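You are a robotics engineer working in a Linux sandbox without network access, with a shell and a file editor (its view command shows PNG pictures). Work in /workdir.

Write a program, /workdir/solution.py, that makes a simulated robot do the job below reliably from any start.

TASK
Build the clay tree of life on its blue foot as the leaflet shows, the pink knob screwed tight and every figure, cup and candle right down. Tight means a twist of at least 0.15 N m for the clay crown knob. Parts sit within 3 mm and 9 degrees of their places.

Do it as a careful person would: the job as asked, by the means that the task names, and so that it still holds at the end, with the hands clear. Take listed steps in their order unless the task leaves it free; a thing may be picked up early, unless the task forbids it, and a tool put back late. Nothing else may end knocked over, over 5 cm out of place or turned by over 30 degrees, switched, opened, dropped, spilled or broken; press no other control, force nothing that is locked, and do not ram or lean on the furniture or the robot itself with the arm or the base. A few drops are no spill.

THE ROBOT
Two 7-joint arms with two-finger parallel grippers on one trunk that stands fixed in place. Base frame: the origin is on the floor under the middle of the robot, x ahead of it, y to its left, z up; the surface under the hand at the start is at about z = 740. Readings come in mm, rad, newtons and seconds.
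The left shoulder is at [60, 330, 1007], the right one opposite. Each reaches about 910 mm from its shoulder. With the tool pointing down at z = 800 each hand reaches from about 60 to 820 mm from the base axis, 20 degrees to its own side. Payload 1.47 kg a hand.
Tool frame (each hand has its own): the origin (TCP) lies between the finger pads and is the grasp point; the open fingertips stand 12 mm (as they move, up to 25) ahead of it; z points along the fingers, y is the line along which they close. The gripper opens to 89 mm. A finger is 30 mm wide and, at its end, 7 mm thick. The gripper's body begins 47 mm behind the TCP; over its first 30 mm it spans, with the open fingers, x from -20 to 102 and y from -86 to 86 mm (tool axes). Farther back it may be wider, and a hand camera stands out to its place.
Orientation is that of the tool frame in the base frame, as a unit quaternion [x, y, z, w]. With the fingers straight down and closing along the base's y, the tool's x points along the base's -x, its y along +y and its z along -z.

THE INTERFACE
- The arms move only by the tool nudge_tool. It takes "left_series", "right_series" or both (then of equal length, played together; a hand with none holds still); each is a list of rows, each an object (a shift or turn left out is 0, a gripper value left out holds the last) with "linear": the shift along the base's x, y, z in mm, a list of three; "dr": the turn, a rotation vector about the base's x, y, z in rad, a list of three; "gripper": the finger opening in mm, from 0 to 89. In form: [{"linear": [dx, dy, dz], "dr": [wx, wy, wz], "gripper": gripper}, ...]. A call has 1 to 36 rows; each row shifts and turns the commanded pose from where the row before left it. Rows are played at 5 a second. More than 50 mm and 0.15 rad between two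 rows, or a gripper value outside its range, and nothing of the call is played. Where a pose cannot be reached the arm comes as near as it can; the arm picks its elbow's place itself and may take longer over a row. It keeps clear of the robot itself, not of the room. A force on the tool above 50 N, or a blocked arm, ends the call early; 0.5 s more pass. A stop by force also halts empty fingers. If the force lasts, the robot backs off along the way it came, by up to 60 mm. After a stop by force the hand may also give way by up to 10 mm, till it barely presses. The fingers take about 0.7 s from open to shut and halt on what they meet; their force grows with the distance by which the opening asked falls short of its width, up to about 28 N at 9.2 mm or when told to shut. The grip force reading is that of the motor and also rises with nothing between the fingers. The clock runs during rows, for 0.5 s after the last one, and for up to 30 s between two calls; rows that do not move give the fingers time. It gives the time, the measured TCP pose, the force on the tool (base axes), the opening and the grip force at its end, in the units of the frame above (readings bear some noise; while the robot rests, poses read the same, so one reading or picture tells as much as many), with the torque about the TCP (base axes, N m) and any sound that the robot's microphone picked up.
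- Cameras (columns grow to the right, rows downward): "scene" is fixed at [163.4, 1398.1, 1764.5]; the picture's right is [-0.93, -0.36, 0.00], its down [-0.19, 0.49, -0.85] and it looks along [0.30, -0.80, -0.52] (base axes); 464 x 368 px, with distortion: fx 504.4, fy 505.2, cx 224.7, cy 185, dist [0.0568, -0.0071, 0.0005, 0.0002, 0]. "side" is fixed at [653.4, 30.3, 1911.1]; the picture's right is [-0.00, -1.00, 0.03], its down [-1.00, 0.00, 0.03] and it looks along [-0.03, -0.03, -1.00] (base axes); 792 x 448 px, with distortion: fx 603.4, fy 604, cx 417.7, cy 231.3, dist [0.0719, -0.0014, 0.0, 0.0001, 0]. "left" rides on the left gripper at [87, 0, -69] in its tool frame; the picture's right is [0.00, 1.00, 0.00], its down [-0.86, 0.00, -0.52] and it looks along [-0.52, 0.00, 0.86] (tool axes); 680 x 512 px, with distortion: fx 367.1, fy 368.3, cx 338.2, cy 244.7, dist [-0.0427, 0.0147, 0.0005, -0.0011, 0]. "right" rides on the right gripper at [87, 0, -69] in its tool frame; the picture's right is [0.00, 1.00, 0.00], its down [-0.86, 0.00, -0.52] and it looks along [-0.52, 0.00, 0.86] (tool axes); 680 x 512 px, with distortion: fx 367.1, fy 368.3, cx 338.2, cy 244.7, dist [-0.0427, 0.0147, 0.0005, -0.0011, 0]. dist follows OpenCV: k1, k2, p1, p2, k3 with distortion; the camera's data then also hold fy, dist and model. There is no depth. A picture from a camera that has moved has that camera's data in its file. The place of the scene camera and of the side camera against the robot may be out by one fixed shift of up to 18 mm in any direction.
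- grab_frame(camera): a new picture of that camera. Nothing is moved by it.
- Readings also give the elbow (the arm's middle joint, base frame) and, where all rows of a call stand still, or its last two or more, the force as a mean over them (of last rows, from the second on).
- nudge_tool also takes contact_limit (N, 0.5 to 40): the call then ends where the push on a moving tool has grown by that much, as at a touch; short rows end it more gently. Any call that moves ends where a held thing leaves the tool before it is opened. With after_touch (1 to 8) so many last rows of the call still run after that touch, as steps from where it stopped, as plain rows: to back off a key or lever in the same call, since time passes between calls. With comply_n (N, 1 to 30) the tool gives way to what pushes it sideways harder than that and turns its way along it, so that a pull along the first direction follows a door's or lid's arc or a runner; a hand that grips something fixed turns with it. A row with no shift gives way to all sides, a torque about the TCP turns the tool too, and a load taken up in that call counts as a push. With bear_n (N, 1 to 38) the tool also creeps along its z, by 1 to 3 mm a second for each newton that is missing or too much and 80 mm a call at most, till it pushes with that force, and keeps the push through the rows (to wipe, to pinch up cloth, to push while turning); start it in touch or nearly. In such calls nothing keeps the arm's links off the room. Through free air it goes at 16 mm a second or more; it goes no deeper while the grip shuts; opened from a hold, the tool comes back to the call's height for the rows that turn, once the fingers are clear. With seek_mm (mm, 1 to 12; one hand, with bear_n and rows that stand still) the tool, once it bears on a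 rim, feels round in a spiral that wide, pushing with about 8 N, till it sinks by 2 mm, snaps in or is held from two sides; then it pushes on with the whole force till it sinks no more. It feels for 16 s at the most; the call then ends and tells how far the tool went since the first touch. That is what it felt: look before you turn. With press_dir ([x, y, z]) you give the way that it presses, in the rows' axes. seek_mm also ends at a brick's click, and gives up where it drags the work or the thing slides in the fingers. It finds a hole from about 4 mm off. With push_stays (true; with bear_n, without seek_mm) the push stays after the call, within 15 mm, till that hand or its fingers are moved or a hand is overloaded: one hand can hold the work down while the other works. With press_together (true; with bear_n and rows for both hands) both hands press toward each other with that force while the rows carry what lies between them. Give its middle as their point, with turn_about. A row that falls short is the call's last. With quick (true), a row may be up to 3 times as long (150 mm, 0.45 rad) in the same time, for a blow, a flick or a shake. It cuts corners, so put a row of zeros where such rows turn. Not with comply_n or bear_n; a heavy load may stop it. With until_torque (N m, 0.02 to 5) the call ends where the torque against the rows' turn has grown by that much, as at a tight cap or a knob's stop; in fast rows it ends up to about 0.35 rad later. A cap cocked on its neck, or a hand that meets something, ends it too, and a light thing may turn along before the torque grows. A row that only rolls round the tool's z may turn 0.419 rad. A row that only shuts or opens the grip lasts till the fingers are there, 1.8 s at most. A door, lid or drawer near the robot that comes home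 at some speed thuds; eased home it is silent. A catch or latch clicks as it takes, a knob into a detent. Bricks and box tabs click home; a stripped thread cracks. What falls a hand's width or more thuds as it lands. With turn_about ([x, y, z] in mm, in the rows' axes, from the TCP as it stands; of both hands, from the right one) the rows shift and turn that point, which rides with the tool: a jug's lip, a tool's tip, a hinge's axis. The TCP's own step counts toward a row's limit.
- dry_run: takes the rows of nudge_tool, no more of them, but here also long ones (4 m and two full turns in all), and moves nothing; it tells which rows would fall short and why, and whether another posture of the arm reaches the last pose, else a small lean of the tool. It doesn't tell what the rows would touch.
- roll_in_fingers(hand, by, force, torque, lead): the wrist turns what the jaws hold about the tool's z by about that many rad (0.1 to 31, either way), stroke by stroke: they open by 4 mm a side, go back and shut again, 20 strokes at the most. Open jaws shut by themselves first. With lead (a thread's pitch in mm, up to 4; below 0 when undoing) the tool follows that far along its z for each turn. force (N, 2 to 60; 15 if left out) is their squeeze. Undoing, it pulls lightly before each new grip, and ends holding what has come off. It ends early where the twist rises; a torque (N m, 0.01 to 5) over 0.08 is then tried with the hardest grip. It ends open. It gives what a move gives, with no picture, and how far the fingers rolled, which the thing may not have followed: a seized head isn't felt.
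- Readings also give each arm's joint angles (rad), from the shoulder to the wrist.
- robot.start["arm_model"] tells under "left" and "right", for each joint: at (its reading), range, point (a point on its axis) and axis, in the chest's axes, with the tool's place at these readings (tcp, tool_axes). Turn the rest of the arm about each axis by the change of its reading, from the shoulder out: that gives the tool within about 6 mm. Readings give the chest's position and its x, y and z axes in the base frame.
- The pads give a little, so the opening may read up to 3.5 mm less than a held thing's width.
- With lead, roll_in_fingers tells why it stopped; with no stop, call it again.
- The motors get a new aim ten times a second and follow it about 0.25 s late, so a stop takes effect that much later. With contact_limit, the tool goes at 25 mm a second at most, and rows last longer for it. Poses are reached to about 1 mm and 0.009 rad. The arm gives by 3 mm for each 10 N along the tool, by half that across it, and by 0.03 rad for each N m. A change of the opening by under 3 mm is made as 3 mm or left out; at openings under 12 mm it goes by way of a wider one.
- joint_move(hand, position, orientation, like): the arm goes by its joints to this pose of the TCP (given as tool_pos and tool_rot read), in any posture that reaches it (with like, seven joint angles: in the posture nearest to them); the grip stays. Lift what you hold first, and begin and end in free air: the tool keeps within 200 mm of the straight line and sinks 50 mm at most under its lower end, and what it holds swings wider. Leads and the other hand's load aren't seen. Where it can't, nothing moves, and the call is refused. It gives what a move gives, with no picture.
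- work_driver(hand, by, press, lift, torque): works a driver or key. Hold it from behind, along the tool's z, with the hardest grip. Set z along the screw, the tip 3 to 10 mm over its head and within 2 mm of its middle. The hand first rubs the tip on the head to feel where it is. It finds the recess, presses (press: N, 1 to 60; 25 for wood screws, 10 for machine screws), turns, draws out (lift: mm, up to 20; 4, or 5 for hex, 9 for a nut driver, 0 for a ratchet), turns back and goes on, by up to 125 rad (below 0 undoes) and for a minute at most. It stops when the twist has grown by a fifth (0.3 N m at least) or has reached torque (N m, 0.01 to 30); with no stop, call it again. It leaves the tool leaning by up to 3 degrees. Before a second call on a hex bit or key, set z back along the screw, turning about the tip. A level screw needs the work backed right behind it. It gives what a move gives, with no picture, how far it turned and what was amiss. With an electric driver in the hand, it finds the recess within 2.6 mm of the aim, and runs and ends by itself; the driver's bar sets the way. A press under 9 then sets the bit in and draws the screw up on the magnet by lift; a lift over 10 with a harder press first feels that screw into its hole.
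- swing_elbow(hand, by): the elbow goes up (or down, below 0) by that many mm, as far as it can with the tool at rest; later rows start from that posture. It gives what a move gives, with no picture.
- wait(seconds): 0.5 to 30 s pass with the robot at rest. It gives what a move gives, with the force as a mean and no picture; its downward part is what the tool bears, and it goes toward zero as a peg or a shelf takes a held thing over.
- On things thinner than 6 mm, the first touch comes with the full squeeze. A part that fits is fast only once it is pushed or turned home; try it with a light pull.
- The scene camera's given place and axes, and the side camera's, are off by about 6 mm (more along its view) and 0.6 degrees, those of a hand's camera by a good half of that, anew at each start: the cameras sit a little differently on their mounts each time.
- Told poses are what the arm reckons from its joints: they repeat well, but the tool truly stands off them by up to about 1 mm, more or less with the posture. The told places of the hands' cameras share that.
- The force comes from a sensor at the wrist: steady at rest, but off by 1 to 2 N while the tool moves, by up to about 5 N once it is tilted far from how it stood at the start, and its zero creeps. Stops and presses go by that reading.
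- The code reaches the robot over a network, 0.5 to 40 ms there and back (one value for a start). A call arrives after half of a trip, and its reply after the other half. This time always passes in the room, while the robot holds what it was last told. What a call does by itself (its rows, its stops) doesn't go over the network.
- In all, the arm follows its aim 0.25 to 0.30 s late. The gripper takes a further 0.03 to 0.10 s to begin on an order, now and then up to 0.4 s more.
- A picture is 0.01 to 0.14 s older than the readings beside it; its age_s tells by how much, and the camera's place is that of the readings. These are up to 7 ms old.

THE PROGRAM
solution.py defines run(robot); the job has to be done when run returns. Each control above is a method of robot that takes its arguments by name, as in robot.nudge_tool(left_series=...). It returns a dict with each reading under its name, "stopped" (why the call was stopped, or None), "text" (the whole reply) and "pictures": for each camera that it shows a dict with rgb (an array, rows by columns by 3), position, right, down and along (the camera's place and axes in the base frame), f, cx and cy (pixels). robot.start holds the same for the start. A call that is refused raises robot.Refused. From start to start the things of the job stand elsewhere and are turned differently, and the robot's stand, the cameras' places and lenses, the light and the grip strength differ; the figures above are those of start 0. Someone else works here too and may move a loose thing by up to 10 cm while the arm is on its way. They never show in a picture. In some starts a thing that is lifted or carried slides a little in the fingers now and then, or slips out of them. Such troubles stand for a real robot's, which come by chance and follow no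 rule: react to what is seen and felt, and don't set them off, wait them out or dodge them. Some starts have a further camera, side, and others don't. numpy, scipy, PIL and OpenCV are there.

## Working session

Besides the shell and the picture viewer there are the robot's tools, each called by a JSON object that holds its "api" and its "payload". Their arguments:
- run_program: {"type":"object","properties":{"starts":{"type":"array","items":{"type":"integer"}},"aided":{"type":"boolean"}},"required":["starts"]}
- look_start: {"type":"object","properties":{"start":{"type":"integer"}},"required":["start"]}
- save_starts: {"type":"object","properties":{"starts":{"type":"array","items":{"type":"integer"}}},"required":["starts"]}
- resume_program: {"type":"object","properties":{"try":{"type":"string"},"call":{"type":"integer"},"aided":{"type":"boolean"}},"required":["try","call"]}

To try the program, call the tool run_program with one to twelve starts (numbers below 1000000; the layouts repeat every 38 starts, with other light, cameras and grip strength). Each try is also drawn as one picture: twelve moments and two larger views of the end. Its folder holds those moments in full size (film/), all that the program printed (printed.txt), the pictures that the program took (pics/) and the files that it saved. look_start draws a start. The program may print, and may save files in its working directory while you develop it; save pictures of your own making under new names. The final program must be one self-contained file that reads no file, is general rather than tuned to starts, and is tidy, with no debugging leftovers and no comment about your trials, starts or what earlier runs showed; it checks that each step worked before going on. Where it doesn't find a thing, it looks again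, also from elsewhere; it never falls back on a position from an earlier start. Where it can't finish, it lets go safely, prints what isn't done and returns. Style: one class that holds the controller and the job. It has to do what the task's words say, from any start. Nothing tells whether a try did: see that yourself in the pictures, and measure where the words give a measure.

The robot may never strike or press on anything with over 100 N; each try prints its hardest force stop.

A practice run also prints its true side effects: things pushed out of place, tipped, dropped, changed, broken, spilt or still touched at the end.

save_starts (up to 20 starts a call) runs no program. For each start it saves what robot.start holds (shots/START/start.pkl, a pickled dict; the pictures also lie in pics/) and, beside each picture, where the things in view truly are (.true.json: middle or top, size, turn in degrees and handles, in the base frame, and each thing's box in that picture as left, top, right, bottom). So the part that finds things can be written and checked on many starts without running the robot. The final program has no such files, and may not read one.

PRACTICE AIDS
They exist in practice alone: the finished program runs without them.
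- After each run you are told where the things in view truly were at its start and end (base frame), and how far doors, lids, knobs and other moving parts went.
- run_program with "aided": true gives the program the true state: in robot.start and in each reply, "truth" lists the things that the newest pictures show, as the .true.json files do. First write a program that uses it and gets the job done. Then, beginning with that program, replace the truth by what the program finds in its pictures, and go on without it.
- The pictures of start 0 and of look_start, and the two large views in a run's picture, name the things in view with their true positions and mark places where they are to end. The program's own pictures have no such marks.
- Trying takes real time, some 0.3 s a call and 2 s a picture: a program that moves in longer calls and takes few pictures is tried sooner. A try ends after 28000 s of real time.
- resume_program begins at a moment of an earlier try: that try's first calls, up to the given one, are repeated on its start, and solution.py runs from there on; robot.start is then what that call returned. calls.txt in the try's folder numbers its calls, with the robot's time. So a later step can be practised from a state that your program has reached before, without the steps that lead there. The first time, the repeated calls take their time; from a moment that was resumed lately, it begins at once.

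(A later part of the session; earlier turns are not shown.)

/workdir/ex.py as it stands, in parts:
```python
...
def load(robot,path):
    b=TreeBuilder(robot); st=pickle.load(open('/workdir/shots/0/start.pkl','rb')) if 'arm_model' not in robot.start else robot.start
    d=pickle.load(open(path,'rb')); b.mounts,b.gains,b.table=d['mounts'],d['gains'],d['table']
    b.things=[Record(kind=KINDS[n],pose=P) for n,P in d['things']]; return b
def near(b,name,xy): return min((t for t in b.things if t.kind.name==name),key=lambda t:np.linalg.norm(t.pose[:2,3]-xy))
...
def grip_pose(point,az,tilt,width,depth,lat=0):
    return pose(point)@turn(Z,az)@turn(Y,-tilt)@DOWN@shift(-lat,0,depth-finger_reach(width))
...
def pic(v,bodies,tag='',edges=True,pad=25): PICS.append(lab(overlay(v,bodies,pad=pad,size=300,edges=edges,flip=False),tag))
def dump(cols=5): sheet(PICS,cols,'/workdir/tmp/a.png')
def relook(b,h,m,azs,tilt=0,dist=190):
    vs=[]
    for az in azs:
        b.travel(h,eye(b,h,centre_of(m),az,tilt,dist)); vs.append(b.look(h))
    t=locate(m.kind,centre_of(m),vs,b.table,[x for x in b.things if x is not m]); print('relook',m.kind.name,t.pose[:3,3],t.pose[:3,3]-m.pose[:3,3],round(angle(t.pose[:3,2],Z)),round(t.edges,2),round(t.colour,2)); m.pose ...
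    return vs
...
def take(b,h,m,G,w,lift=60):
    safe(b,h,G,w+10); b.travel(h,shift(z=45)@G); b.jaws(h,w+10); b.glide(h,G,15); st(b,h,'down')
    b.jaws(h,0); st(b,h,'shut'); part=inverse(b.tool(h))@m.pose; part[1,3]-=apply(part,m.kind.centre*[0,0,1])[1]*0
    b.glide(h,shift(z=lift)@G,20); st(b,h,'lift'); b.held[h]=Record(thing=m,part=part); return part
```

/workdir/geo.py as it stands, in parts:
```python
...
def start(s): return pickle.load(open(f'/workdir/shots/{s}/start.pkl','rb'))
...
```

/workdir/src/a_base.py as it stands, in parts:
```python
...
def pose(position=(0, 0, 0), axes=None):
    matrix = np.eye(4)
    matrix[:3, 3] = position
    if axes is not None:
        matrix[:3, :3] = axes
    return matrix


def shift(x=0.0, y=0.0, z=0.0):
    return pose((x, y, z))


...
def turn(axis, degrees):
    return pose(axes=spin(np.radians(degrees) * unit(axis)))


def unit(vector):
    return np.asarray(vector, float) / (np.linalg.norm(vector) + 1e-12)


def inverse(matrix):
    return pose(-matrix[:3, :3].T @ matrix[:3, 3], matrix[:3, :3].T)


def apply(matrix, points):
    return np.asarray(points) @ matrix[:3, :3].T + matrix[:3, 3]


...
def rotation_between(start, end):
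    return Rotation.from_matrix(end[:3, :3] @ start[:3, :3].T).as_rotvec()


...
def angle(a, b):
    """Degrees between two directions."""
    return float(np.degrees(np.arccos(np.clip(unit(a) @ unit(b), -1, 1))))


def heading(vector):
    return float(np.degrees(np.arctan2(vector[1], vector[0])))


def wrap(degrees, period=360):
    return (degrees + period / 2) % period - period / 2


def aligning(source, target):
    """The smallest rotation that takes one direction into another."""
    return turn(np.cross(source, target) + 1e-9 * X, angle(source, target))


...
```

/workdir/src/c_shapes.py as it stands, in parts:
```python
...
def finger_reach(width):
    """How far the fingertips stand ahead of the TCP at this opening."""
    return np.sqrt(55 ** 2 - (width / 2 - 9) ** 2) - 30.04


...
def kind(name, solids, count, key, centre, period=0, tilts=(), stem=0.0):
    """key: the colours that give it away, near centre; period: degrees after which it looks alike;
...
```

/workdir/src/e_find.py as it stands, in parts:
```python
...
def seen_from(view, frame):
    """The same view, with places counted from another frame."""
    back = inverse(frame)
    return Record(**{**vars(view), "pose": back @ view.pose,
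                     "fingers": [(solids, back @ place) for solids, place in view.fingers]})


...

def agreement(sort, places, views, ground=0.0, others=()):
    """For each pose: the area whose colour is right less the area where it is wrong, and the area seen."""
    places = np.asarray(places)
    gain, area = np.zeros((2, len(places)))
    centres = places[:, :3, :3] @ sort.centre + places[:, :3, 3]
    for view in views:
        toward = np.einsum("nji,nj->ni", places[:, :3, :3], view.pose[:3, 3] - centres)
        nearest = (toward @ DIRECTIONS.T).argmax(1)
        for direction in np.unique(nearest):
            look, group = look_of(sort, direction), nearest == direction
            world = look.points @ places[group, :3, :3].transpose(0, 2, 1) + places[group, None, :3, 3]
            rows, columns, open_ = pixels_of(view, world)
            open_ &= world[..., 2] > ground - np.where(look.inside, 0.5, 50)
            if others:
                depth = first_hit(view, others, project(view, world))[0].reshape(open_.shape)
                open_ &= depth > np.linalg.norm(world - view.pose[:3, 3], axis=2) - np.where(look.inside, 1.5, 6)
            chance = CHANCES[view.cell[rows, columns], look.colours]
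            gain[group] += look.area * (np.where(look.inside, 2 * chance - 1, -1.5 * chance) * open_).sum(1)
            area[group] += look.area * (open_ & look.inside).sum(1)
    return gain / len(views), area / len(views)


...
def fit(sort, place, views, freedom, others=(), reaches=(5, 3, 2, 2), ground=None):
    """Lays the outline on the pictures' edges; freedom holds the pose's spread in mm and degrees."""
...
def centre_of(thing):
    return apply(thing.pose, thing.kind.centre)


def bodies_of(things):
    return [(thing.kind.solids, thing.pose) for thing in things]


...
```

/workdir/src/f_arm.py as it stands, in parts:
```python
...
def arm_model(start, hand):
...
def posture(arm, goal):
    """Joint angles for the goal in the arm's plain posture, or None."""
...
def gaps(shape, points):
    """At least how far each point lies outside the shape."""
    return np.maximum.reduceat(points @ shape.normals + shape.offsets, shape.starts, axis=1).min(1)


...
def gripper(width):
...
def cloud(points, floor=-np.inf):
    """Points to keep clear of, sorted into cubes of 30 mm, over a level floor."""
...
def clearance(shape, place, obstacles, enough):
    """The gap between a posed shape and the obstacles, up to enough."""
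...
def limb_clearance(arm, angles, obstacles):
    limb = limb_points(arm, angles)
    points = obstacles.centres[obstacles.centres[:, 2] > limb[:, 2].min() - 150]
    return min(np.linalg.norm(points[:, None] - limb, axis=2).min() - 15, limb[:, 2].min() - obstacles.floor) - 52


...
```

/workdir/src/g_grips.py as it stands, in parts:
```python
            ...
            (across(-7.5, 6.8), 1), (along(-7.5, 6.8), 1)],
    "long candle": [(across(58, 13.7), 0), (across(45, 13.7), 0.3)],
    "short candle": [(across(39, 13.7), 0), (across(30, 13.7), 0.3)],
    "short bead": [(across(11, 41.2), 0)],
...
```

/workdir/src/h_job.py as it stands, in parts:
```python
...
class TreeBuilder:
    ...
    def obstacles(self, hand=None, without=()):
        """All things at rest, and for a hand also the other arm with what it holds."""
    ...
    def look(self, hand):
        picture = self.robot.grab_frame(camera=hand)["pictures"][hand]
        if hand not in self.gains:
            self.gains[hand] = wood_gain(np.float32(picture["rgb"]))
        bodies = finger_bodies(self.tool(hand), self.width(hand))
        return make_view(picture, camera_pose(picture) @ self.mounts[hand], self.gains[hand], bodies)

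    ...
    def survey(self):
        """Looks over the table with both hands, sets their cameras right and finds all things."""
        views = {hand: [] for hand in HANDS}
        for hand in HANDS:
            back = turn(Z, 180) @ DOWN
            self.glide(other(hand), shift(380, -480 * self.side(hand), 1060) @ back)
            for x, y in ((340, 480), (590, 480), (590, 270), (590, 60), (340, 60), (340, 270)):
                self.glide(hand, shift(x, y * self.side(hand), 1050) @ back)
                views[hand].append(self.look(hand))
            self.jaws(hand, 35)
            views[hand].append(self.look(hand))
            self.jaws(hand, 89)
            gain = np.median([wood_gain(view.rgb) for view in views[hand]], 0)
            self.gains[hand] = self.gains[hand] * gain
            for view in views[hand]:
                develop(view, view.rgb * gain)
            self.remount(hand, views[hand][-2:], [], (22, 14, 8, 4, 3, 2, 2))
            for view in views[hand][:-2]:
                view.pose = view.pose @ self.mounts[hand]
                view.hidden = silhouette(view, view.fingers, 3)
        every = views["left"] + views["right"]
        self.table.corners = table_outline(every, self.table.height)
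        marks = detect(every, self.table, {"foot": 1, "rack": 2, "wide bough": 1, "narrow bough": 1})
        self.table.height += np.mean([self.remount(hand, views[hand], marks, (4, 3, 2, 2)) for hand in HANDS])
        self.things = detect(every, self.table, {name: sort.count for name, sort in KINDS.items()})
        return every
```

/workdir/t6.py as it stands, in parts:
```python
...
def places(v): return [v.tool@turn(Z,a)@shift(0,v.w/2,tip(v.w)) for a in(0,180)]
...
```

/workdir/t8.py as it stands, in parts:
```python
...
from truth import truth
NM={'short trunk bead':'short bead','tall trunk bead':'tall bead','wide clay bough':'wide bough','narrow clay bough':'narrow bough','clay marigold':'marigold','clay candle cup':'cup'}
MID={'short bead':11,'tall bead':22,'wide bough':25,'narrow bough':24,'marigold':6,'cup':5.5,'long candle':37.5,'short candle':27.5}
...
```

View /workdir/start0/pics/000_side.png

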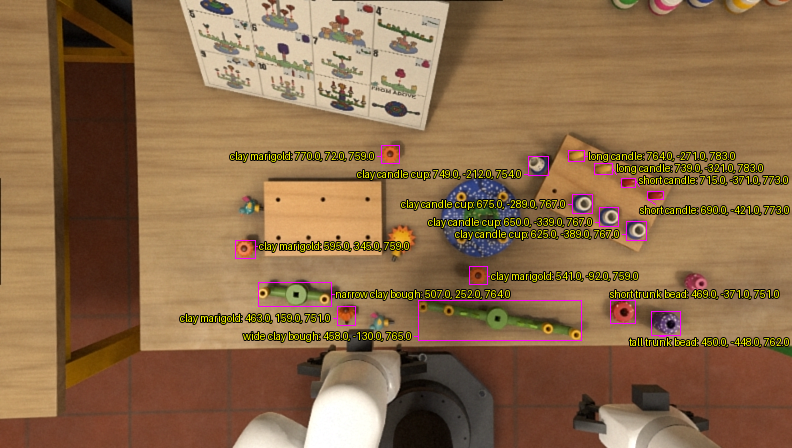

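```bash
cd /workdir && cat > t14.py <<'E'
from ex import *
for S in (0,2,8,9,12,14,20,21,28,30,31,35):
    d=pickle.load(open(f'tmp/det{S}.pkl','rb'))
    print(S,' '.join(f"{n.replace(' ','')[:6]}({P[0,3]:.0f},{P[1,3]:.0f}" + (f",t{angle(P[:3,2],Z):.0f}" if angle(P[:3,2],Z)>3 else '')+')' for n,P in sorted(d,key=lambda a:a[0]) if n not in ('leaflet','long candle','short candle') and not (n=='cup' and P[2,3]>760 and P[2,2]>.99)))
E
OMP_NUM_THREADS=1 python t14.py
```

```text
0 bird(449,80,t80) bird(670,323,t81) cup(747,-215,t47) foot(650,-100) knob(525,-509) marigo(541,-92) marigo(595,345) marigo(770,72) marigo(458,158,t59) narrow(507,252) rack(650,200) rack(695,-330) shortb(469,-371) sun(579,64,t93) tallbe(450,-448) widebo(458,-130)
2 bird(366,320,t84) bird(380,276,t80) foot(500,-100) knob(352,-510) marigo(621,374) marigo(534,20) marigo(649,314,t60) marigo(462,473,t60) narrow(366,161) rack(468,231) rack(618,-353) shortb(453,-277) sun(560,214,t94) tallbe(372,-399) widebo(317,-188)
8 bird(489,538,t91) bird(687,299,t84) cup(570,-58) foot(601,100) knob(552,-337) marigo(450,443) marigo(749,366) marigo(507,245) marigo(551,185,t83) narrow(738,523) rack(600,399) rack(677,-229) shortb(530,-209) sun(707,181,t93) tallbe(406,-203) widebo(391,143)
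9 bird(763,245,t81) bird(754,121,t81) cup(543,-265) foot(651,50) knob(499,-395) marigo(470,445) marigo(521,265,t180) marigo(686,172) marigo(791,345) narrow(479,323) rack(651,350) rack(672,-198) shortb(519,-193) sun(569,540,t93) tallbe(428,34) widebo(507,25)
12 bird(686,-170,t80) bird(511,89,t94) foot(600,-51) knob(469,-383) marigo(731,257) marigo(549,425) marigo(506,286) marigo(739,160,t161) narrow(421,257) rack(608,215) rack(655,-381) shortb(593,-208) sun(663,428,t93) tallbe(600,-555) widebo(438,-8)
14 bird(549,316,t95) bird(556,239,t80) cup(693,-580,t180) foot(650,-100) knob(486,-528) marigo(743,40) marigo(601,426) marigo(791,330) marigo(533,135) narrow(472,195) rack(650,200) rack(719,-409) shortb(494,-457) sun(567,66,t94) tallbe(720,-607) widebo(509,-166)
20 bird(304,200,t79) bird(519,136,t80) foot(501,-0) knob(362,-324) marigo(329,288) marigo(388,341) marigo(611,336) marigo(593,144) narrow(380,469) rack(501,300) rack(593,-229) shortb(438,-356) sun(602,217,t94) tallbe(543,-441) widebo(352,-12)
21 bird(737,97,t80) bird(768,195,t79) foot(650,-50) knob(550,-515) marigo(770,-17) marigo(483,8) marigo(667,81) marigo(576,437,t161) narrow(482,220) rack(640,273) rack(605,-318) shortb(659,-516) sun(600,394,t94) tallbe(897,-413) widebo(471,-210)
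28 bird(640,-34,t94) bird(419,119,t95) cup(528,-307,t108) foot(599,-150) knob(413,-482) marigo(496,60) marigo(479,-36) marigo(481,-170) marigo(552,-12) narrow(453,260) rack(608,156) rack(560,-442) shortb(774,-176) sun(707,82,t93) tallbe(814,-495) widebo(400,-153)
30 bird(718,88,t81) bird(727,13,t83) cup(545,-222) foot(600,-101) knob(448,-450) marigo(696,330) marigo(512,53) marigo(523,357) marigo(782,180,t82) narrow(441,136) rack(601,199) rack(638,-444) shortb(478,-386) sun(703,178,t93) tallbe(730,-237) widebo(453,-139)
31 bird(743,151,t80) bird(595,538,t81) cup(471,-345) foot(500,100) knob(407,-360) marigo(614,336) marigo(423,234) marigo(316,473) marigo(377,479,t161) narrow(350,348) rack(499,384) rack(621,-206) shortb(496,-155) sun(725,276,t54) tallbe(419,-206) widebo(335,100)
35 bird(558,-106,t80) bird(550,113,t81) foot(451,-51) knob(264,-289) marigo(332,432) marigo(275,377) marigo(569,229) marigo(601,265,t59) narrow(277,200) rack(421,228) rack(421,-260) shortb(406,-434) sun(399,106,t94) tallbe(319,-485) widebo(269,-67)
```

```bash
cd /workdir && cat > src/g_grips.py <<'E'


# ---------------------------------------------------------------- grips

def across(height, width, x=0.0, degrees=0):
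    return apply(turn(Z, degrees), [(x, -width / 2, height), (x, width / 2, height)])


# Where the two pads may touch each part, and how much less such a grip is to be trusted.
PINCHES = {
    "marigold": [(across(14, 33.4, degrees=15), 0), (across(14, 34.6), 0.2)],
    "cup": [(across(16.5, 24.8), 0), (across(6.2, 35.6), 1.5)],
    "bird": [(across(16.7, 21), 0), (((-19.6, 0, 27.5), (20.6, 0, 29.2)), 1)],
    "sun": [(across(33, 11), 0), (across(33, 56.8, degrees=90), 1)],
    "long candle": [(across(58, 13.7), 0), (across(45, 13.7), 0.3)],
    "short candle": [(across(39, 13.7), 0), (across(30, 13.7), 0.3)],
    "short bead": [(across(11, 41.2), 0)],
    "tall bead": [(across(22, 41.4), 0)],
    "knob": [(across(26, 21.6), 0), (across(9, 35.2), 0.3)],
    "wide bough": [(across(12, 17.5, 45), 0), (across(12, 17.5, 62), 1), (across(12, 44.6), 0.5)],
    "narrow bough": [(across(12, 44.6), 0), (across(12, 17.6, 42), 0.3)],
}
HOVER = 45


def likenesses(sort, places):
    """The poses, each with all turns about the part's own axis after which it looks alike."""
    return np.array([place @ turn(Z, degrees) for place in places for degrees in range(0, 360, sort.period or 15)])


@functools.cache
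def grips(name):
    """The ways to hold a part: each with the tool's pose in the part's frame, the width and a cost."""
    sort, found = KINDS[name], []
    body = cloud([sort.skin])
    for (a, b), cost in PINCHES[name]:
        middle, width = np.add(a, b) / 2, round(np.linalg.norm(np.subtract(b, a)))
        y = unit(np.subtract(b, a))
        x = unit(np.cross(y, Z))
        line = pose(middle, np.column_stack([x, y, np.cross(x, y)]))
        flips = (0, 180) if sort.period == 360 or abs(middle[0]) > 0.1 else (0,)
        for flip, tilt, depth, aside in itertools.product(flips, range(-170, 181, 10), (4.5, 7, 10, 15),
                                                          (0, -5.5, 5.5, -11, 11)):
            tool = line @ turn(Z, flip) @ turn(Y, -tilt) @ DOWN @ shift(-aside, 0, depth - finger_reach(width))
            if clearance(gripper(width + 3), tool, body, 2) > 1.1:
                hold = min(depth - 1.5, 15 - abs(aside), 8)
                found.append(Record(tool=tool, width=width, axial=tilt == aside == 0,
                                    cost=cost + (8 - hold) ** 2 / 14 + abs(aside) / 40 + abs(depth - 10) / 40))
    return found


def tightness(gap):
    return (10 - np.minimum(gap, 10)) ** 2 / 35


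def strain(arm, tools):
    """A quick cost of tool poses by their lean and reach; infinite for those that are out of the question."""
    lean = np.degrees(np.arccos(np.clip(-tools[..., 2, 2], -1, 1)))
    wrist = tools[..., :3, 3] - 247 * tools[..., :3, 2] - arm.shoulder
    reach = np.linalg.norm(wrist, axis=-1)
    outward = wrist[..., :2] / np.linalg.norm(wrist[..., :2], axis=-1, keepdims=True)
    inward = -((tools[..., :2, 0] * np.abs(tools[..., 2, 2:3]) + tools[..., :2, 2] * tools[..., 2, 0:1]) * outward).sum(-1)
    cost = (lean / 50) ** 2 + (np.maximum(reach - 640, 0) / 50) ** 2 + np.maximum(inward - 0.6, 0) * 3 \
        + np.maximum(-(tools[..., :2, 2] * outward).sum(-1), 0) * 2
    return np.where((lean < 88) & (reach < 712), cost, np.inf)


def way_in(tool):
    """The direction from which open fingers come to this pose: from above, in the plane of the pads."""
    return unit(Z - tool[:3, 1] * tool[2, 1])


def sweep(shape, tool, way, span, obstacles):
    """The least gap of a shape that is shifted from this pose along a line."""
    gap = 10
    for step in (0, 6, *np.linspace(14, span, int(span / 12))):
        gap = min(gap, clearance(shape, pose(step * way) @ tool, obstacles, 10))
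        if gap < 1:
            break
    return gap


def access(arm, site, grip, place):
    """How the grip can be used on the part at one of the site's places, or None."""
    tool = place @ grip.tool
    gap = sweep(gripper(grip.width), tool, Z, site.rise, site.obstacles)
    if gap < 1:
        return None
    way, body = way_in(tool), apply(inverse(grip.tool), site.kind.skin)
    sizes = (grip.width, max(grip.width, round(2 * np.abs(body[:, 1]).max())))
    uses = [(0, 0)]
    for opening in {min(89, size + slack) for size in sizes for slack in (7, 12)}:
        room = min(gap, sweep(gripper(opening), tool, way, HOVER, site.obstacles))
        if room > uses[-1][0]:
            own = min(gaps(gripper(opening), body - step * way @ tool[:3, :3]).min() for step in range(0, HOVER, 7))
            uses = sorted(uses + [(min(room, own + 4) if own > 1.2 else 0, -opening)])
    gap, opening = uses[-1]
    if gap < 1:
        return None
    for stop in (tool, shift(z=max(site.rise, HOVER)) @ tool):
        angles = posture(arm, stop)
        if angles is None or abs(angles[6]) > 2.75 or limb_clearance(arm, angles, site.obstacles) < 12:
            return None
    return Record(cost=tightness(gap) + strain(arm, tool), opening=-opening, gap=gap, place=place, tool=tool, grip=grip)


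def chooser(arm, site, options):
    """For each grip a lower bound of its cost at the site, and a function for its best use there."""
    tools = site.places[None] @ np.array([grip.tool for grip in options])[:, None]
    bounds = strain(arm, tools)
    for row, grip in enumerate(options):
        lowest = (tools[row, :, 2, :3] @ gripper(grip.width).corners.T).min(1) + tools[row, :, 2, 3]
        lowest -= site.obstacles.floor
        bounds[row] += np.where(lowest < 1, np.inf, tightness(lowest))

    @functools.cache
    def best(row):
        found = None
        for column in np.argsort(bounds[row]):
            if not bounds[row, column] < (found.cost - 0.2 if found else np.inf):
                break
            use = access(arm, site, options[row], site.places[column])
            if use and (not found or use.cost < found.cost):
                found = use
        return found

    return Record(bounds=bounds.min(1), best=best)


def transfer(options, source, target, limit):
    """The cheapest grip, under the limit, that both choosers can use."""
    found = None
    own = np.array([grip.cost for grip in options])
    bounds = own + source.bounds + target.bounds
    for row in np.argsort(bounds):
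        if not bounds[row] < limit:
            break
        pick = source.best(row)
        place = pick and own[row] + pick.cost + target.bounds[row] < limit and target.best(row)
        if place and own[row] + pick.cost + place.cost < limit:
            found = Record(pick=pick, place=place, cost=own[row] + pick.cost + place.cost)
            limit = found.cost - 0.3
    return found
E
cat > t15.py <<'E'
from ex import *
import time
st0=pickle.load(open('shots/0/start.pkl','rb'))
arms={h:arm_model(st0,h) for h in HANDS}
def seats(foot):
    F=foot.pose; yaw=heading(F[:3,0]); F=F@turn(Z,-(yaw-wrap(yaw,90)))@turn(Z,90)
    W=F@shift(z=58); N=F@shift(z=126)
    out=[('marigold',F@shift(x,y,35.3),25) for x in(-39,39) for y in(39,-39)]
    out+=[('short bead',F@shift(z=36),138),('wide bough',W,116)]
    out+=[('bird',W@turn(Z,s)@shift(-95,0,37.1),25) for s in(0,180)]
    out+=[('tall bead',F@shift(z=82),92),('narrow bough',N,48),('knob',F@shift(z=150),25)]
    cups=[(B@shift(s*r,0,h)) for B,r,h in((W,145,49.1),(N,57,47.3)) for s in(1,-1)]
    out+=[('cup',c,25) for c in cups]+[('sun',F@shift(z=183.3),25)]
    out+=[('short candle',c@shift(z=8),28) for c in cups[2:]]+[('long candle',c@shift(z=8),28) for c in cups[:2]]
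    return out
for S in map(int,sys.argv[1:]):
    things=[Record(kind=KINDS[n],pose=P,done=False) for n,P in pickle.load(open(f'tmp/det{S}.pkl','rb'))]
    foot=[t for t in things if t.kind.name=='foot'][0]; line=[]
    for name,goal,rise in seats(foot):
        t0=time.time(); sort=KINDS[name]; opts=[g for g in grips(name) if g.axial or name!='knob']; t0=time.time()
        cand=[t for t in things if t.kind is sort and not t.done]; best=None
        for t in cand:
            ob=cloud([apply(o.pose,o.kind.skin) for o in things if o is not t],740.)
            for h in HANDS:
                a=chooser(arms[h],Record(kind=sort,places=likenesses(sort,[t.pose]),rise=30,obstacles=ob),opts)
                b=chooser(arms[h],Record(kind=sort,places=likenesses(sort,[goal]),rise=rise,obstacles=ob),opts)
                p=transfer(opts,a,b,best.cost-.3 if best else 14)
                if p: best=p; p.hand=h; p.thing=t
        t=best.thing if best else cand[0]
        ln=lambda u:f"{angle(u.tool[:3,2],-Z)*np.sign(u.tool[2,0]+1e-6):.0f}/{u.gap:.0f}"
        line.append(f"{name[:7]}"+(f"[t{angle(t.pose[:3,2],Z):.0f}]" if t.pose[2,2]<.99 else '')+(f" {best.hand[0]} {ln(best.pick)} {ln(best.place)} c{best.cost:.1f}" if best else ' NONE')+(f" {time.time()-t0:.0f}s" if time.time()-t0>3 else ''))
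        t.pose=goal; t.done=True
    print(S,' | '.join(line),flush=True)
E
export OMP_NUM_THREADS=1; (timeout 550 python t15.py 0 2 8 > tmp/o1 2>&1 &) ; timeout 550 python t15.py 9 12 14 > tmp/o2 2>&1; sleep 5; cat tmp/o1 tmp/o2
```

```text
0 marigol r 0/10 0/8 c0.2 | marigol r 40/10 40/8 c1.5 13s | marigol l 10/10 10/8 c0.2 | marigol[t59] l 1/5 60/9 c2.4 | short b r -40/6 -40/6 c4.4 6s | wide bo r 0/5 -0/6 c1.7 | bird[t80] l 33/1 -50/8 c7.1 | bird[t81] NONE | tall be r -20/8 -20/5 c1.1 6s | narrow  r 10/4 10/10 c2.3 | knob r 0/10 0/9 c0.7 | cup r 20/9 20/9 c1.8 | cup r 0/10 0/9 c0.5 | cup r 0/6 0/8 c1.7 | cup[t47] r 7/10 50/10 c3.2 | sun[t93] NONE | short c r 10/10 10/8 c0.2 | short c r 0/10 0/10 c0.1 | long ca r 20/10 20/10 c0.3 | long ca r 10/10 10/10 c0.1
2 marigol l 0/9 -0/8 c0.2 | marigol r 0/10 -0/8 c0.2 | marigol[t60] l 11/6 -50/8 c2.3 | marigol[t60] l -20/6 40/9 c2.1 | short b r -40/6 -40/6 c4.4 9s | wide bo l 0/5 0/7 c1.5 | bird[t84] NONE | bird[t80] NONE | tall be r -30/10 -30/9 c0.9 7s | narrow  l -0/5 0/10 c1.5 | knob r 0/10 -0/9 c0.6 | cup r 0/8 -0/9 c0.7 | cup r 0/8 -0/9 c0.7 | cup r 0/10 -0/9 c0.5 | cup r 0/10 -0/9 c0.5 | sun[t94] NONE | short c r 0/10 -0/10 c0.0 | short c r 0/10 -0/10 c0.0 | long ca r 0/10 -0/10 c0.0 4s | long ca r 0/10 -0/10 c0.0 13s
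8 marigol l 0/10 -0/8 c0.2 | marigol l 0/10 -0/8 c0.3 | marigol l 10/10 10/8 c0.2 | marigol[t83] l -24/4 60/8 c3.9 | short b l -40/6 -40/6 c4.6 8s | wide bo l -0/5 0/7 c1.5 | bird[t91] NONE | bird[t84] l -12/2 80/7 c7.9 | tall be l -30/10 -30/9 c0.9 9s | narrow  l -0/5 0/10 c2.4 | knob r 0/4 -0/5 c5.8 | cup l -0/6 -0/9 c1.2 | cup r 0/8 -0/9 c0.7 | cup r 20/9 20/9 c2.2 | cup r 0/10 0/9 c1.2 | sun[t93] NONE | short c r 20/9 20/9 c1.1 | short c r 10/10 10/8 c0.3 | long ca l 30/10 30/10 c1.3 | long ca r 10/10 10/10 c0.1
9 marigol l 0/10 -0/8 c0.2 | marigol r 30/10 30/8 c1.4 5s | marigol l 20/10 20/8 c0.5 | marigol[t180] NONE | short b l -40/6 -40/6 c4.4 7s | wide bo l 0/5 -0/6 c1.7 | bird[t81] l -14/2 80/7 c7.8 | bird[t81] NONE | tall be l 20/8 20/5 c1.2 8s | narrow  l -0/5 0/10 c1.6 | knob NONE | cup l 30/10 30/9 c2.2 | cup r 0/8 -0/9 c0.7 | cup r 30/9 30/9 c2.3 13s | cup r -30/2 -30/9 c5.0 15s | sun[t93] l -23/2 70/4 c9.0 | short c r 30/10 30/7 c1.1 | short c r 10/10 10/8 c0.6 | long ca r 30/8 30/10 c1.4 | long ca r 10/10 10/10 c0.1
12 marigol l 10/10 10/8 c0.2 | marigol r 30/8 30/8 c1.1 16s | marigol l 0/10 0/8 c0.2 | marigol[t161] NONE | short b l -40/6 -40/6 c4.5 7s | wide bo l 0/5 -0/6 c1.7 | bird[t80] NONE | bird[t94] NONE | tall be r -20/8 -20/5 c1.2 7s | narrow  l 0/5 0/10 c1.6 | knob r 0/10 -0/9 c0.6 | cup r 10/9 10/9 c1.8 | cup r 0/8 -0/9 c0.7 | cup r 0/10 0/9 c0.8 | cup r 0/10 -0/9 c0.5 | sun[t93] l 43/2 -50/7 c7.3 | short c r 10/10 10/10 c0.1 | short c r 0/9 -0/10 c0.0 | long ca r 10/10 10/10 c0.3 | long ca r 0/10 -0/10 c0.0 3s
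14 marigol r 10/10 10/8 c0.2 | marigol r 30/10 30/8 c0.9 7s | marigol l 10/10 10/8 c0.2 | marigol l 20/10 20/8 c1.1 | short b r -40/6 -40/6 c4.4 5s | wide bo r -0/5 -0/7 c1.5 | bird[t95] NONE | bird[t80] NONE | tall be r 20/8 20/5 c1.1 | narrow  r -0/5 -0/10 c1.5 | knob r 0/10 0/9 c0.7 | cup r 20/9 20/9 c1.8 | cup r 0/10 -0/9 c0.5 | cup r 0/10 -0/8 c1.3 | cup[t180] NONE | sun[t94] NONE | short c r 20/9 20/9 c0.4 | short c r 10/8 10/10 c0.4 | long ca r 20/10 20/10 c0.3 | long ca r 10/10 10/10 c0.1
```

```bash
cd /workdir && cat > t14.py <<'E'
from ex import *
for S in (0,2,8,9,12,14,20,21,28,30,31,35):
    d=pickle.load(open(f'tmp/det{S}.pkl','rb'))
    print(S,' '.join(f"{n} up{np.round(P[2,:3],2).tolist()} h{apply(P,pts)[:,2]-740}" for n,P in d for m,pts in (('bird',[(20.6,0,29.2),(-19.6,0,27.5),(0,0,-11)]),('sun',[(28.4,0,33),(-28.4,0,33),(0,0,-11)])) if n==m))
E
OMP_NUM_THREADS=1 python t14.py; ls runs/004_start0 | head; ls tmp | head -50
```

```text
0 sun up[-0.0, 1.0, -0.06] h[7.2 7.3 9.7] bird up[0.22, 0.96, 0.18] h[17.   7.8  5.3] bird up[0.22, 0.96, 0.16] h[17.   7.9  6.1]
2 sun up[0.0, 1.0, -0.07] h[ 7.4  7.3 10.3] bird up[-0.23, 0.97, 0.11] h[ 7.4 16.3  7.6] bird up[0.22, 0.96, 0.17] h[17.1  8.   5.9]
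8 sun up[-0.01, 1.0, -0.06] h[ 7.2  8.  10.2] bird up[0.3, 0.96, -0.02] h[17.6  5.8 12.5] bird up[-0.21, -0.97, 0.11] h[ 8.  16.2  7.8]
9 sun up[-0.02, 1.0, -0.06] h[6.6 7.5 9.7] bird up[0.23, 0.96, 0.15] h[17.9  8.3  6.9] bird up[0.17, 0.97, 0.16] h[16.7  9.5  6.7]
12 sun up[0.0, 1.0, -0.05] h[7.1 6.9 9.3] bird up[0.22, 0.96, 0.17] h[17.2  8.   5.8] bird up[0.24, -0.97, -0.08] h[14.2  4.5 12.2]
14 sun up[0.01, 1.0, -0.06] h[6.6 5.9 9.1] bird up[0.28, 0.95, -0.09] h[14.8  3.5 12.7] bird up[0.23, 0.96, 0.18] h[16.6  7.2  4.9]
20 sun up[-0.01, 1.0, -0.08] h[5.7 6.4 9.3] bird up[0.21, 0.96, 0.18] h[16.8  8.1  5.1] bird up[0.2, 0.96, 0.17] h[16.3  7.8  5.2]
21 sun up[-0.0, 1.0, -0.06] h[6.7 6.8 9.6] bird up[0.22, 0.96, 0.18] h[17.2  8.   5.3] bird up[0.22, 0.96, 0.19] h[17.5  8.4  5.5]
28 sun up[0.02, 1.0, -0.06] h[7.9 6.6 9.8] bird up[0.27, 0.96, -0.07] h[16.6  5.8 13.9] bird up[0.28, 0.96, -0.08] h[15.4  4.3 12.8]
30 sun up[0.0, 1.0, -0.06] h[ 7.9  7.8 10.5] bird up[0.24, 0.96, 0.16] h[18.7  8.7  7.2] bird up[0.18, 0.98, 0.12] h[17.   9.6  8.3]
31 sun up[-0.81, 0.0, 0.59] h[ 6.  52.   3.2] bird up[0.22, 0.96, 0.18] h[17.6  8.3  5.8] bird up[0.22, 0.96, 0.15] h[17.2  7.9  6.5]
35 sun up[-0.02, 1.0, -0.07] h[5.9 7.  9.4] bird up[0.22, 0.96, 0.17] h[16.3  7.3  5.1] bird up[0.22, 0.96, 0.16] h[17.1  7.8  5.9]
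ba.pkl
calls.txt
film
film.png
pics
printed.txt
shots.pkl
solution.py
a.png
a0.png
a20.png
b.png
c.png
det0.pkl
det12.pkl
det14.pkl
det2.pkl
det20.pkl
det21.pkl
det28.pkl
det30.pkl
det31.pkl
det35.pkl
det8.pkl
det9.pkl
fit1.pkl
floor.pkl
g0.png
g1.png
g2.png
g3.png
o1
o1.txt
o2
o2.txt
pix.pkl
seed0.pkl
seed12.pkl
seed14.pkl
seed2.pkl
seed20.pkl
seed21.pkl
seed28.pkl
seed30.pkl
seed31.pkl
seed35.pkl
seed8.pkl
seed9.pkl
servo.pkl
```

```bash
cd /workdir && sed -i 's/def agreement(sort, places, views, ground=0.0, others=())/def agreement(sort, places, views, ground=-np.inf, others=())/' src/e_find.py && cat >> ex.py <<'E'
def inhand(b,h,tag=''):
    g=b.held[h]; v=b.look(h); T=b.tool(h)
    f=fit(g.thing.kind,g.part,[seen_from(v,T)],(3,2,3,15,15,15),reaches=(14,10,6,4,3,2,2))
    print('inhand',tag,'d',centre_of(f)-apply(g.part,f.kind.centre),'r',np.degrees(rotation_between(g.part,f.pose)),round(f.edges,2),round(f.colour,2),'w',b.width(h))
    g.part=f.pose; pic(v,[(f.kind.solids,T@f.pose)],tag,pad=40); return v
def level_grip(a,b,head,tilt,depth,aside,table,low=1.5,width=None):
    # closing axis horizontal along a->b; tool leans toward `head` by tilt; camera up if tilt>0
    y=unit((np.subtract(b,a))*(1,1,0)); x=np.cross(y,Z); x=x*np.sign(x@head)
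    w=width or np.subtract(b,a)@y; mid=np.add(a,b)/2
    G=grip_pose(mid,heading(-x) if tilt>0 else heading(x),tilt,w,depth,aside)
    lo=apply(G,gripper(round(w)).corners)[:,2].min(); return shift(z=table+low-lo)@G,w
E
cat > solution.py <<'E'
import sys; sys.path.insert(0,'/workdir')
from ex import *
def run(robot):
    b=load(robot,'/workdir/runs/007_start0/state.pkl'); h='left'
    r=robot.dry_run(left_series=[{'linear':[0,-100,0]},{'linear':[900,0,0]}]); print({k:v for k,v in r.items() if k!='pictures'})
    r=robot.dry_run(left_series=[{'linear':[0,-100,0]}]); print(r['text'])
    m=near(b,'bird',(449,80)); print('bird z',m.pose[:3,2],'x',m.pose[:3,0])
    vs=relook(b,h,m,(-60,30))
    for v in vs: pic(v,bodies_of([m]))
    A,B=apply(m.pose,[(20.6,0,29.2),(-19.6,0,27.5)])
    for tilt in (-20,20):
      G,w=level_grip(A,B,m.pose[:3,2],tilt,10,0,b.table.height); print(G[:3,3],w,posture(b.arms[h],G))
      if posture(b.arms[h],G) is not None: break
    take(b,h,m,G,round(w),40); inhand(b,h,'lift')
    robot.wait(seconds=3); inhand(b,h,'wait')
    T=b.tool(h); P=T@b.held[h].part; U=pose(P[:3,3]+(0,0,100))@aligning(P[:3,2],Z)@pose(axes=P[:3,:3])
    goal=U@inverse(b.held[h].part); print('upright',posture(b.arms[h],goal),angle(goal[:3,2],-Z))
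    dump()
E
```

```text
(no output)
```

{"api": "resume_program", "payload": {"try": "runs/007_start0", "call": 35}}

```text
start 0: the program ran to its end; ended at 96 s after 14 calls; force stops 0; side effects: tree bird1 is still touched; picture: runs/012_start0/film.png
truly, at the start (base frame, mm): short trunk bead middle [469.0, -371.0, 751.0], turned 129.0 degrees; wide clay bough middle [458.0, -130.0, 765.0], turned -101.0 degrees; tall trunk bead middle [450.0, -448.0, 762.0], turned -148.0 degrees; narrow clay bough middle [507.0, 252.0, 764.0], turned -96.0 degrees; clay marigold middle [770.0, 72.0, 759.0], turned 63.0 degrees; clay candle cup middle [749.0, -212.0, 754.0], turned 79.0 degrees; long candle middle [764.0, -271.0, 783.0], turned -116.0 degrees; clay marigold middle [541.0, -92.0, 759.0], turned 0.0 degrees; clay candle cup middle [675.0, -289.0, 767.0], turned -116.0 degrees; long candle middle [739.0, -321.0, 783.0], turned -116.0 degrees; clay marigold middle [463.0, 159.0, 751.0], turned -104.0 degrees; clay candle cup middle [650.0, -339.0, 767.0], turned -116.0 degrees; short candle middle [715.0, -371.0, 773.0], turned -116.0 degrees; clay marigold middle [595.0, 345.0, 759.0], turned -107.0 degrees; clay candle cup middle [625.0, -389.0, 767.0], turned -116.0 degrees; short candle middle [690.0, -421.0, 773.0], turned -116.0 degrees
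truly, at the end (base frame, mm): short trunk bead middle [469.0, -371.0, 751.0], turned 129.0 degrees; wide clay bough middle [458.0, -130.0, 765.0], turned -101.0 degrees; tall trunk bead middle [450.0, -448.0, 762.0], turned -148.0 degrees; narrow clay bough middle [507.0, 252.0, 764.0], turned -96.0 degrees; clay marigold middle [770.0, 72.0, 759.0], turned 63.0 degrees; clay candle cup middle [749.0, -212.0, 754.0], turned 79.0 degrees; long candle middle [764.0, -271.0, 783.0], turned -116.0 degrees; clay marigold middle [541.0, -92.0, 759.0], turned 0.0 degrees; clay candle cup middle [675.0, -289.0, 767.0], turned -116.0 degrees; long candle middle [739.0, -321.0, 783.0], turned -116.0 degrees; clay marigold middle [463.0, 159.0, 751.0], turned -104.0 degrees; clay candle cup middle [650.0, -339.0, 767.0], turned -116.0 degrees; short candle middle [715.0, -371.0, 773.0], turned -116.0 degrees; clay marigold middle [595.0, 345.0, 759.0], turned -107.0 degrees; clay candle cup middle [625.0, -389.0, 767.0], turned -116.0 degrees; short candle middle [690.0, -421.0, 773.0], turned -116.0 degrees
{'stopped': None, 'text': 'left hand would fall short: row 2 (row 2: the arm is stretched; short by 515.0 mm and 0.0 rad; no clear posture reaches the last pose from here)', 'left hand would fall short': 'row 2 (row 2: the arm is stretched; short by 515.0 mm and 0.0 rad; no clear posture reaches the last pose from here)'}
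every row is in reach
bird z [-0.   1.   0.2] x [-1.  -0.1  0.2]
relook bird [449.7  80.  748.2] [0.1 0.1 1. ] 80 0.83 0.72
[448.8 112.7 768.1] 39.32091875154496 [0.4 0.3 0.  2.4 0.8 0.4 1.3]
clear 2.6 True
down      [448.4 113.1 767.3] F[-0.2  0.6  0.1] T[-0.07, -0.03, 0.02] w48.8 g0.0 
shut      [449.1 113.2 768.4] F[-0.9  0.5  2.8] T[-0.07, -0.01, 0.02] w35.5 g28.2 
lift      [449.1 112.8 807.8] F[-0.1  0.4 -0.3] T[-0.07, -0.02, 0.01] w35.5 g27.7 
inhand lift d [-0.7 -1.1  0.2] r [ 1.1  0.1 -2.7] 0.27 -0.61 w 35.5
inhand wait d [-0.4  0.1  0.6] r [4.4 0.1 2.4] 0.24 -0.63 w 35.5
upright [ 1.   0.7 -0.1  1.4 -0.6  1.9  2.5] 60.20918692502069
```

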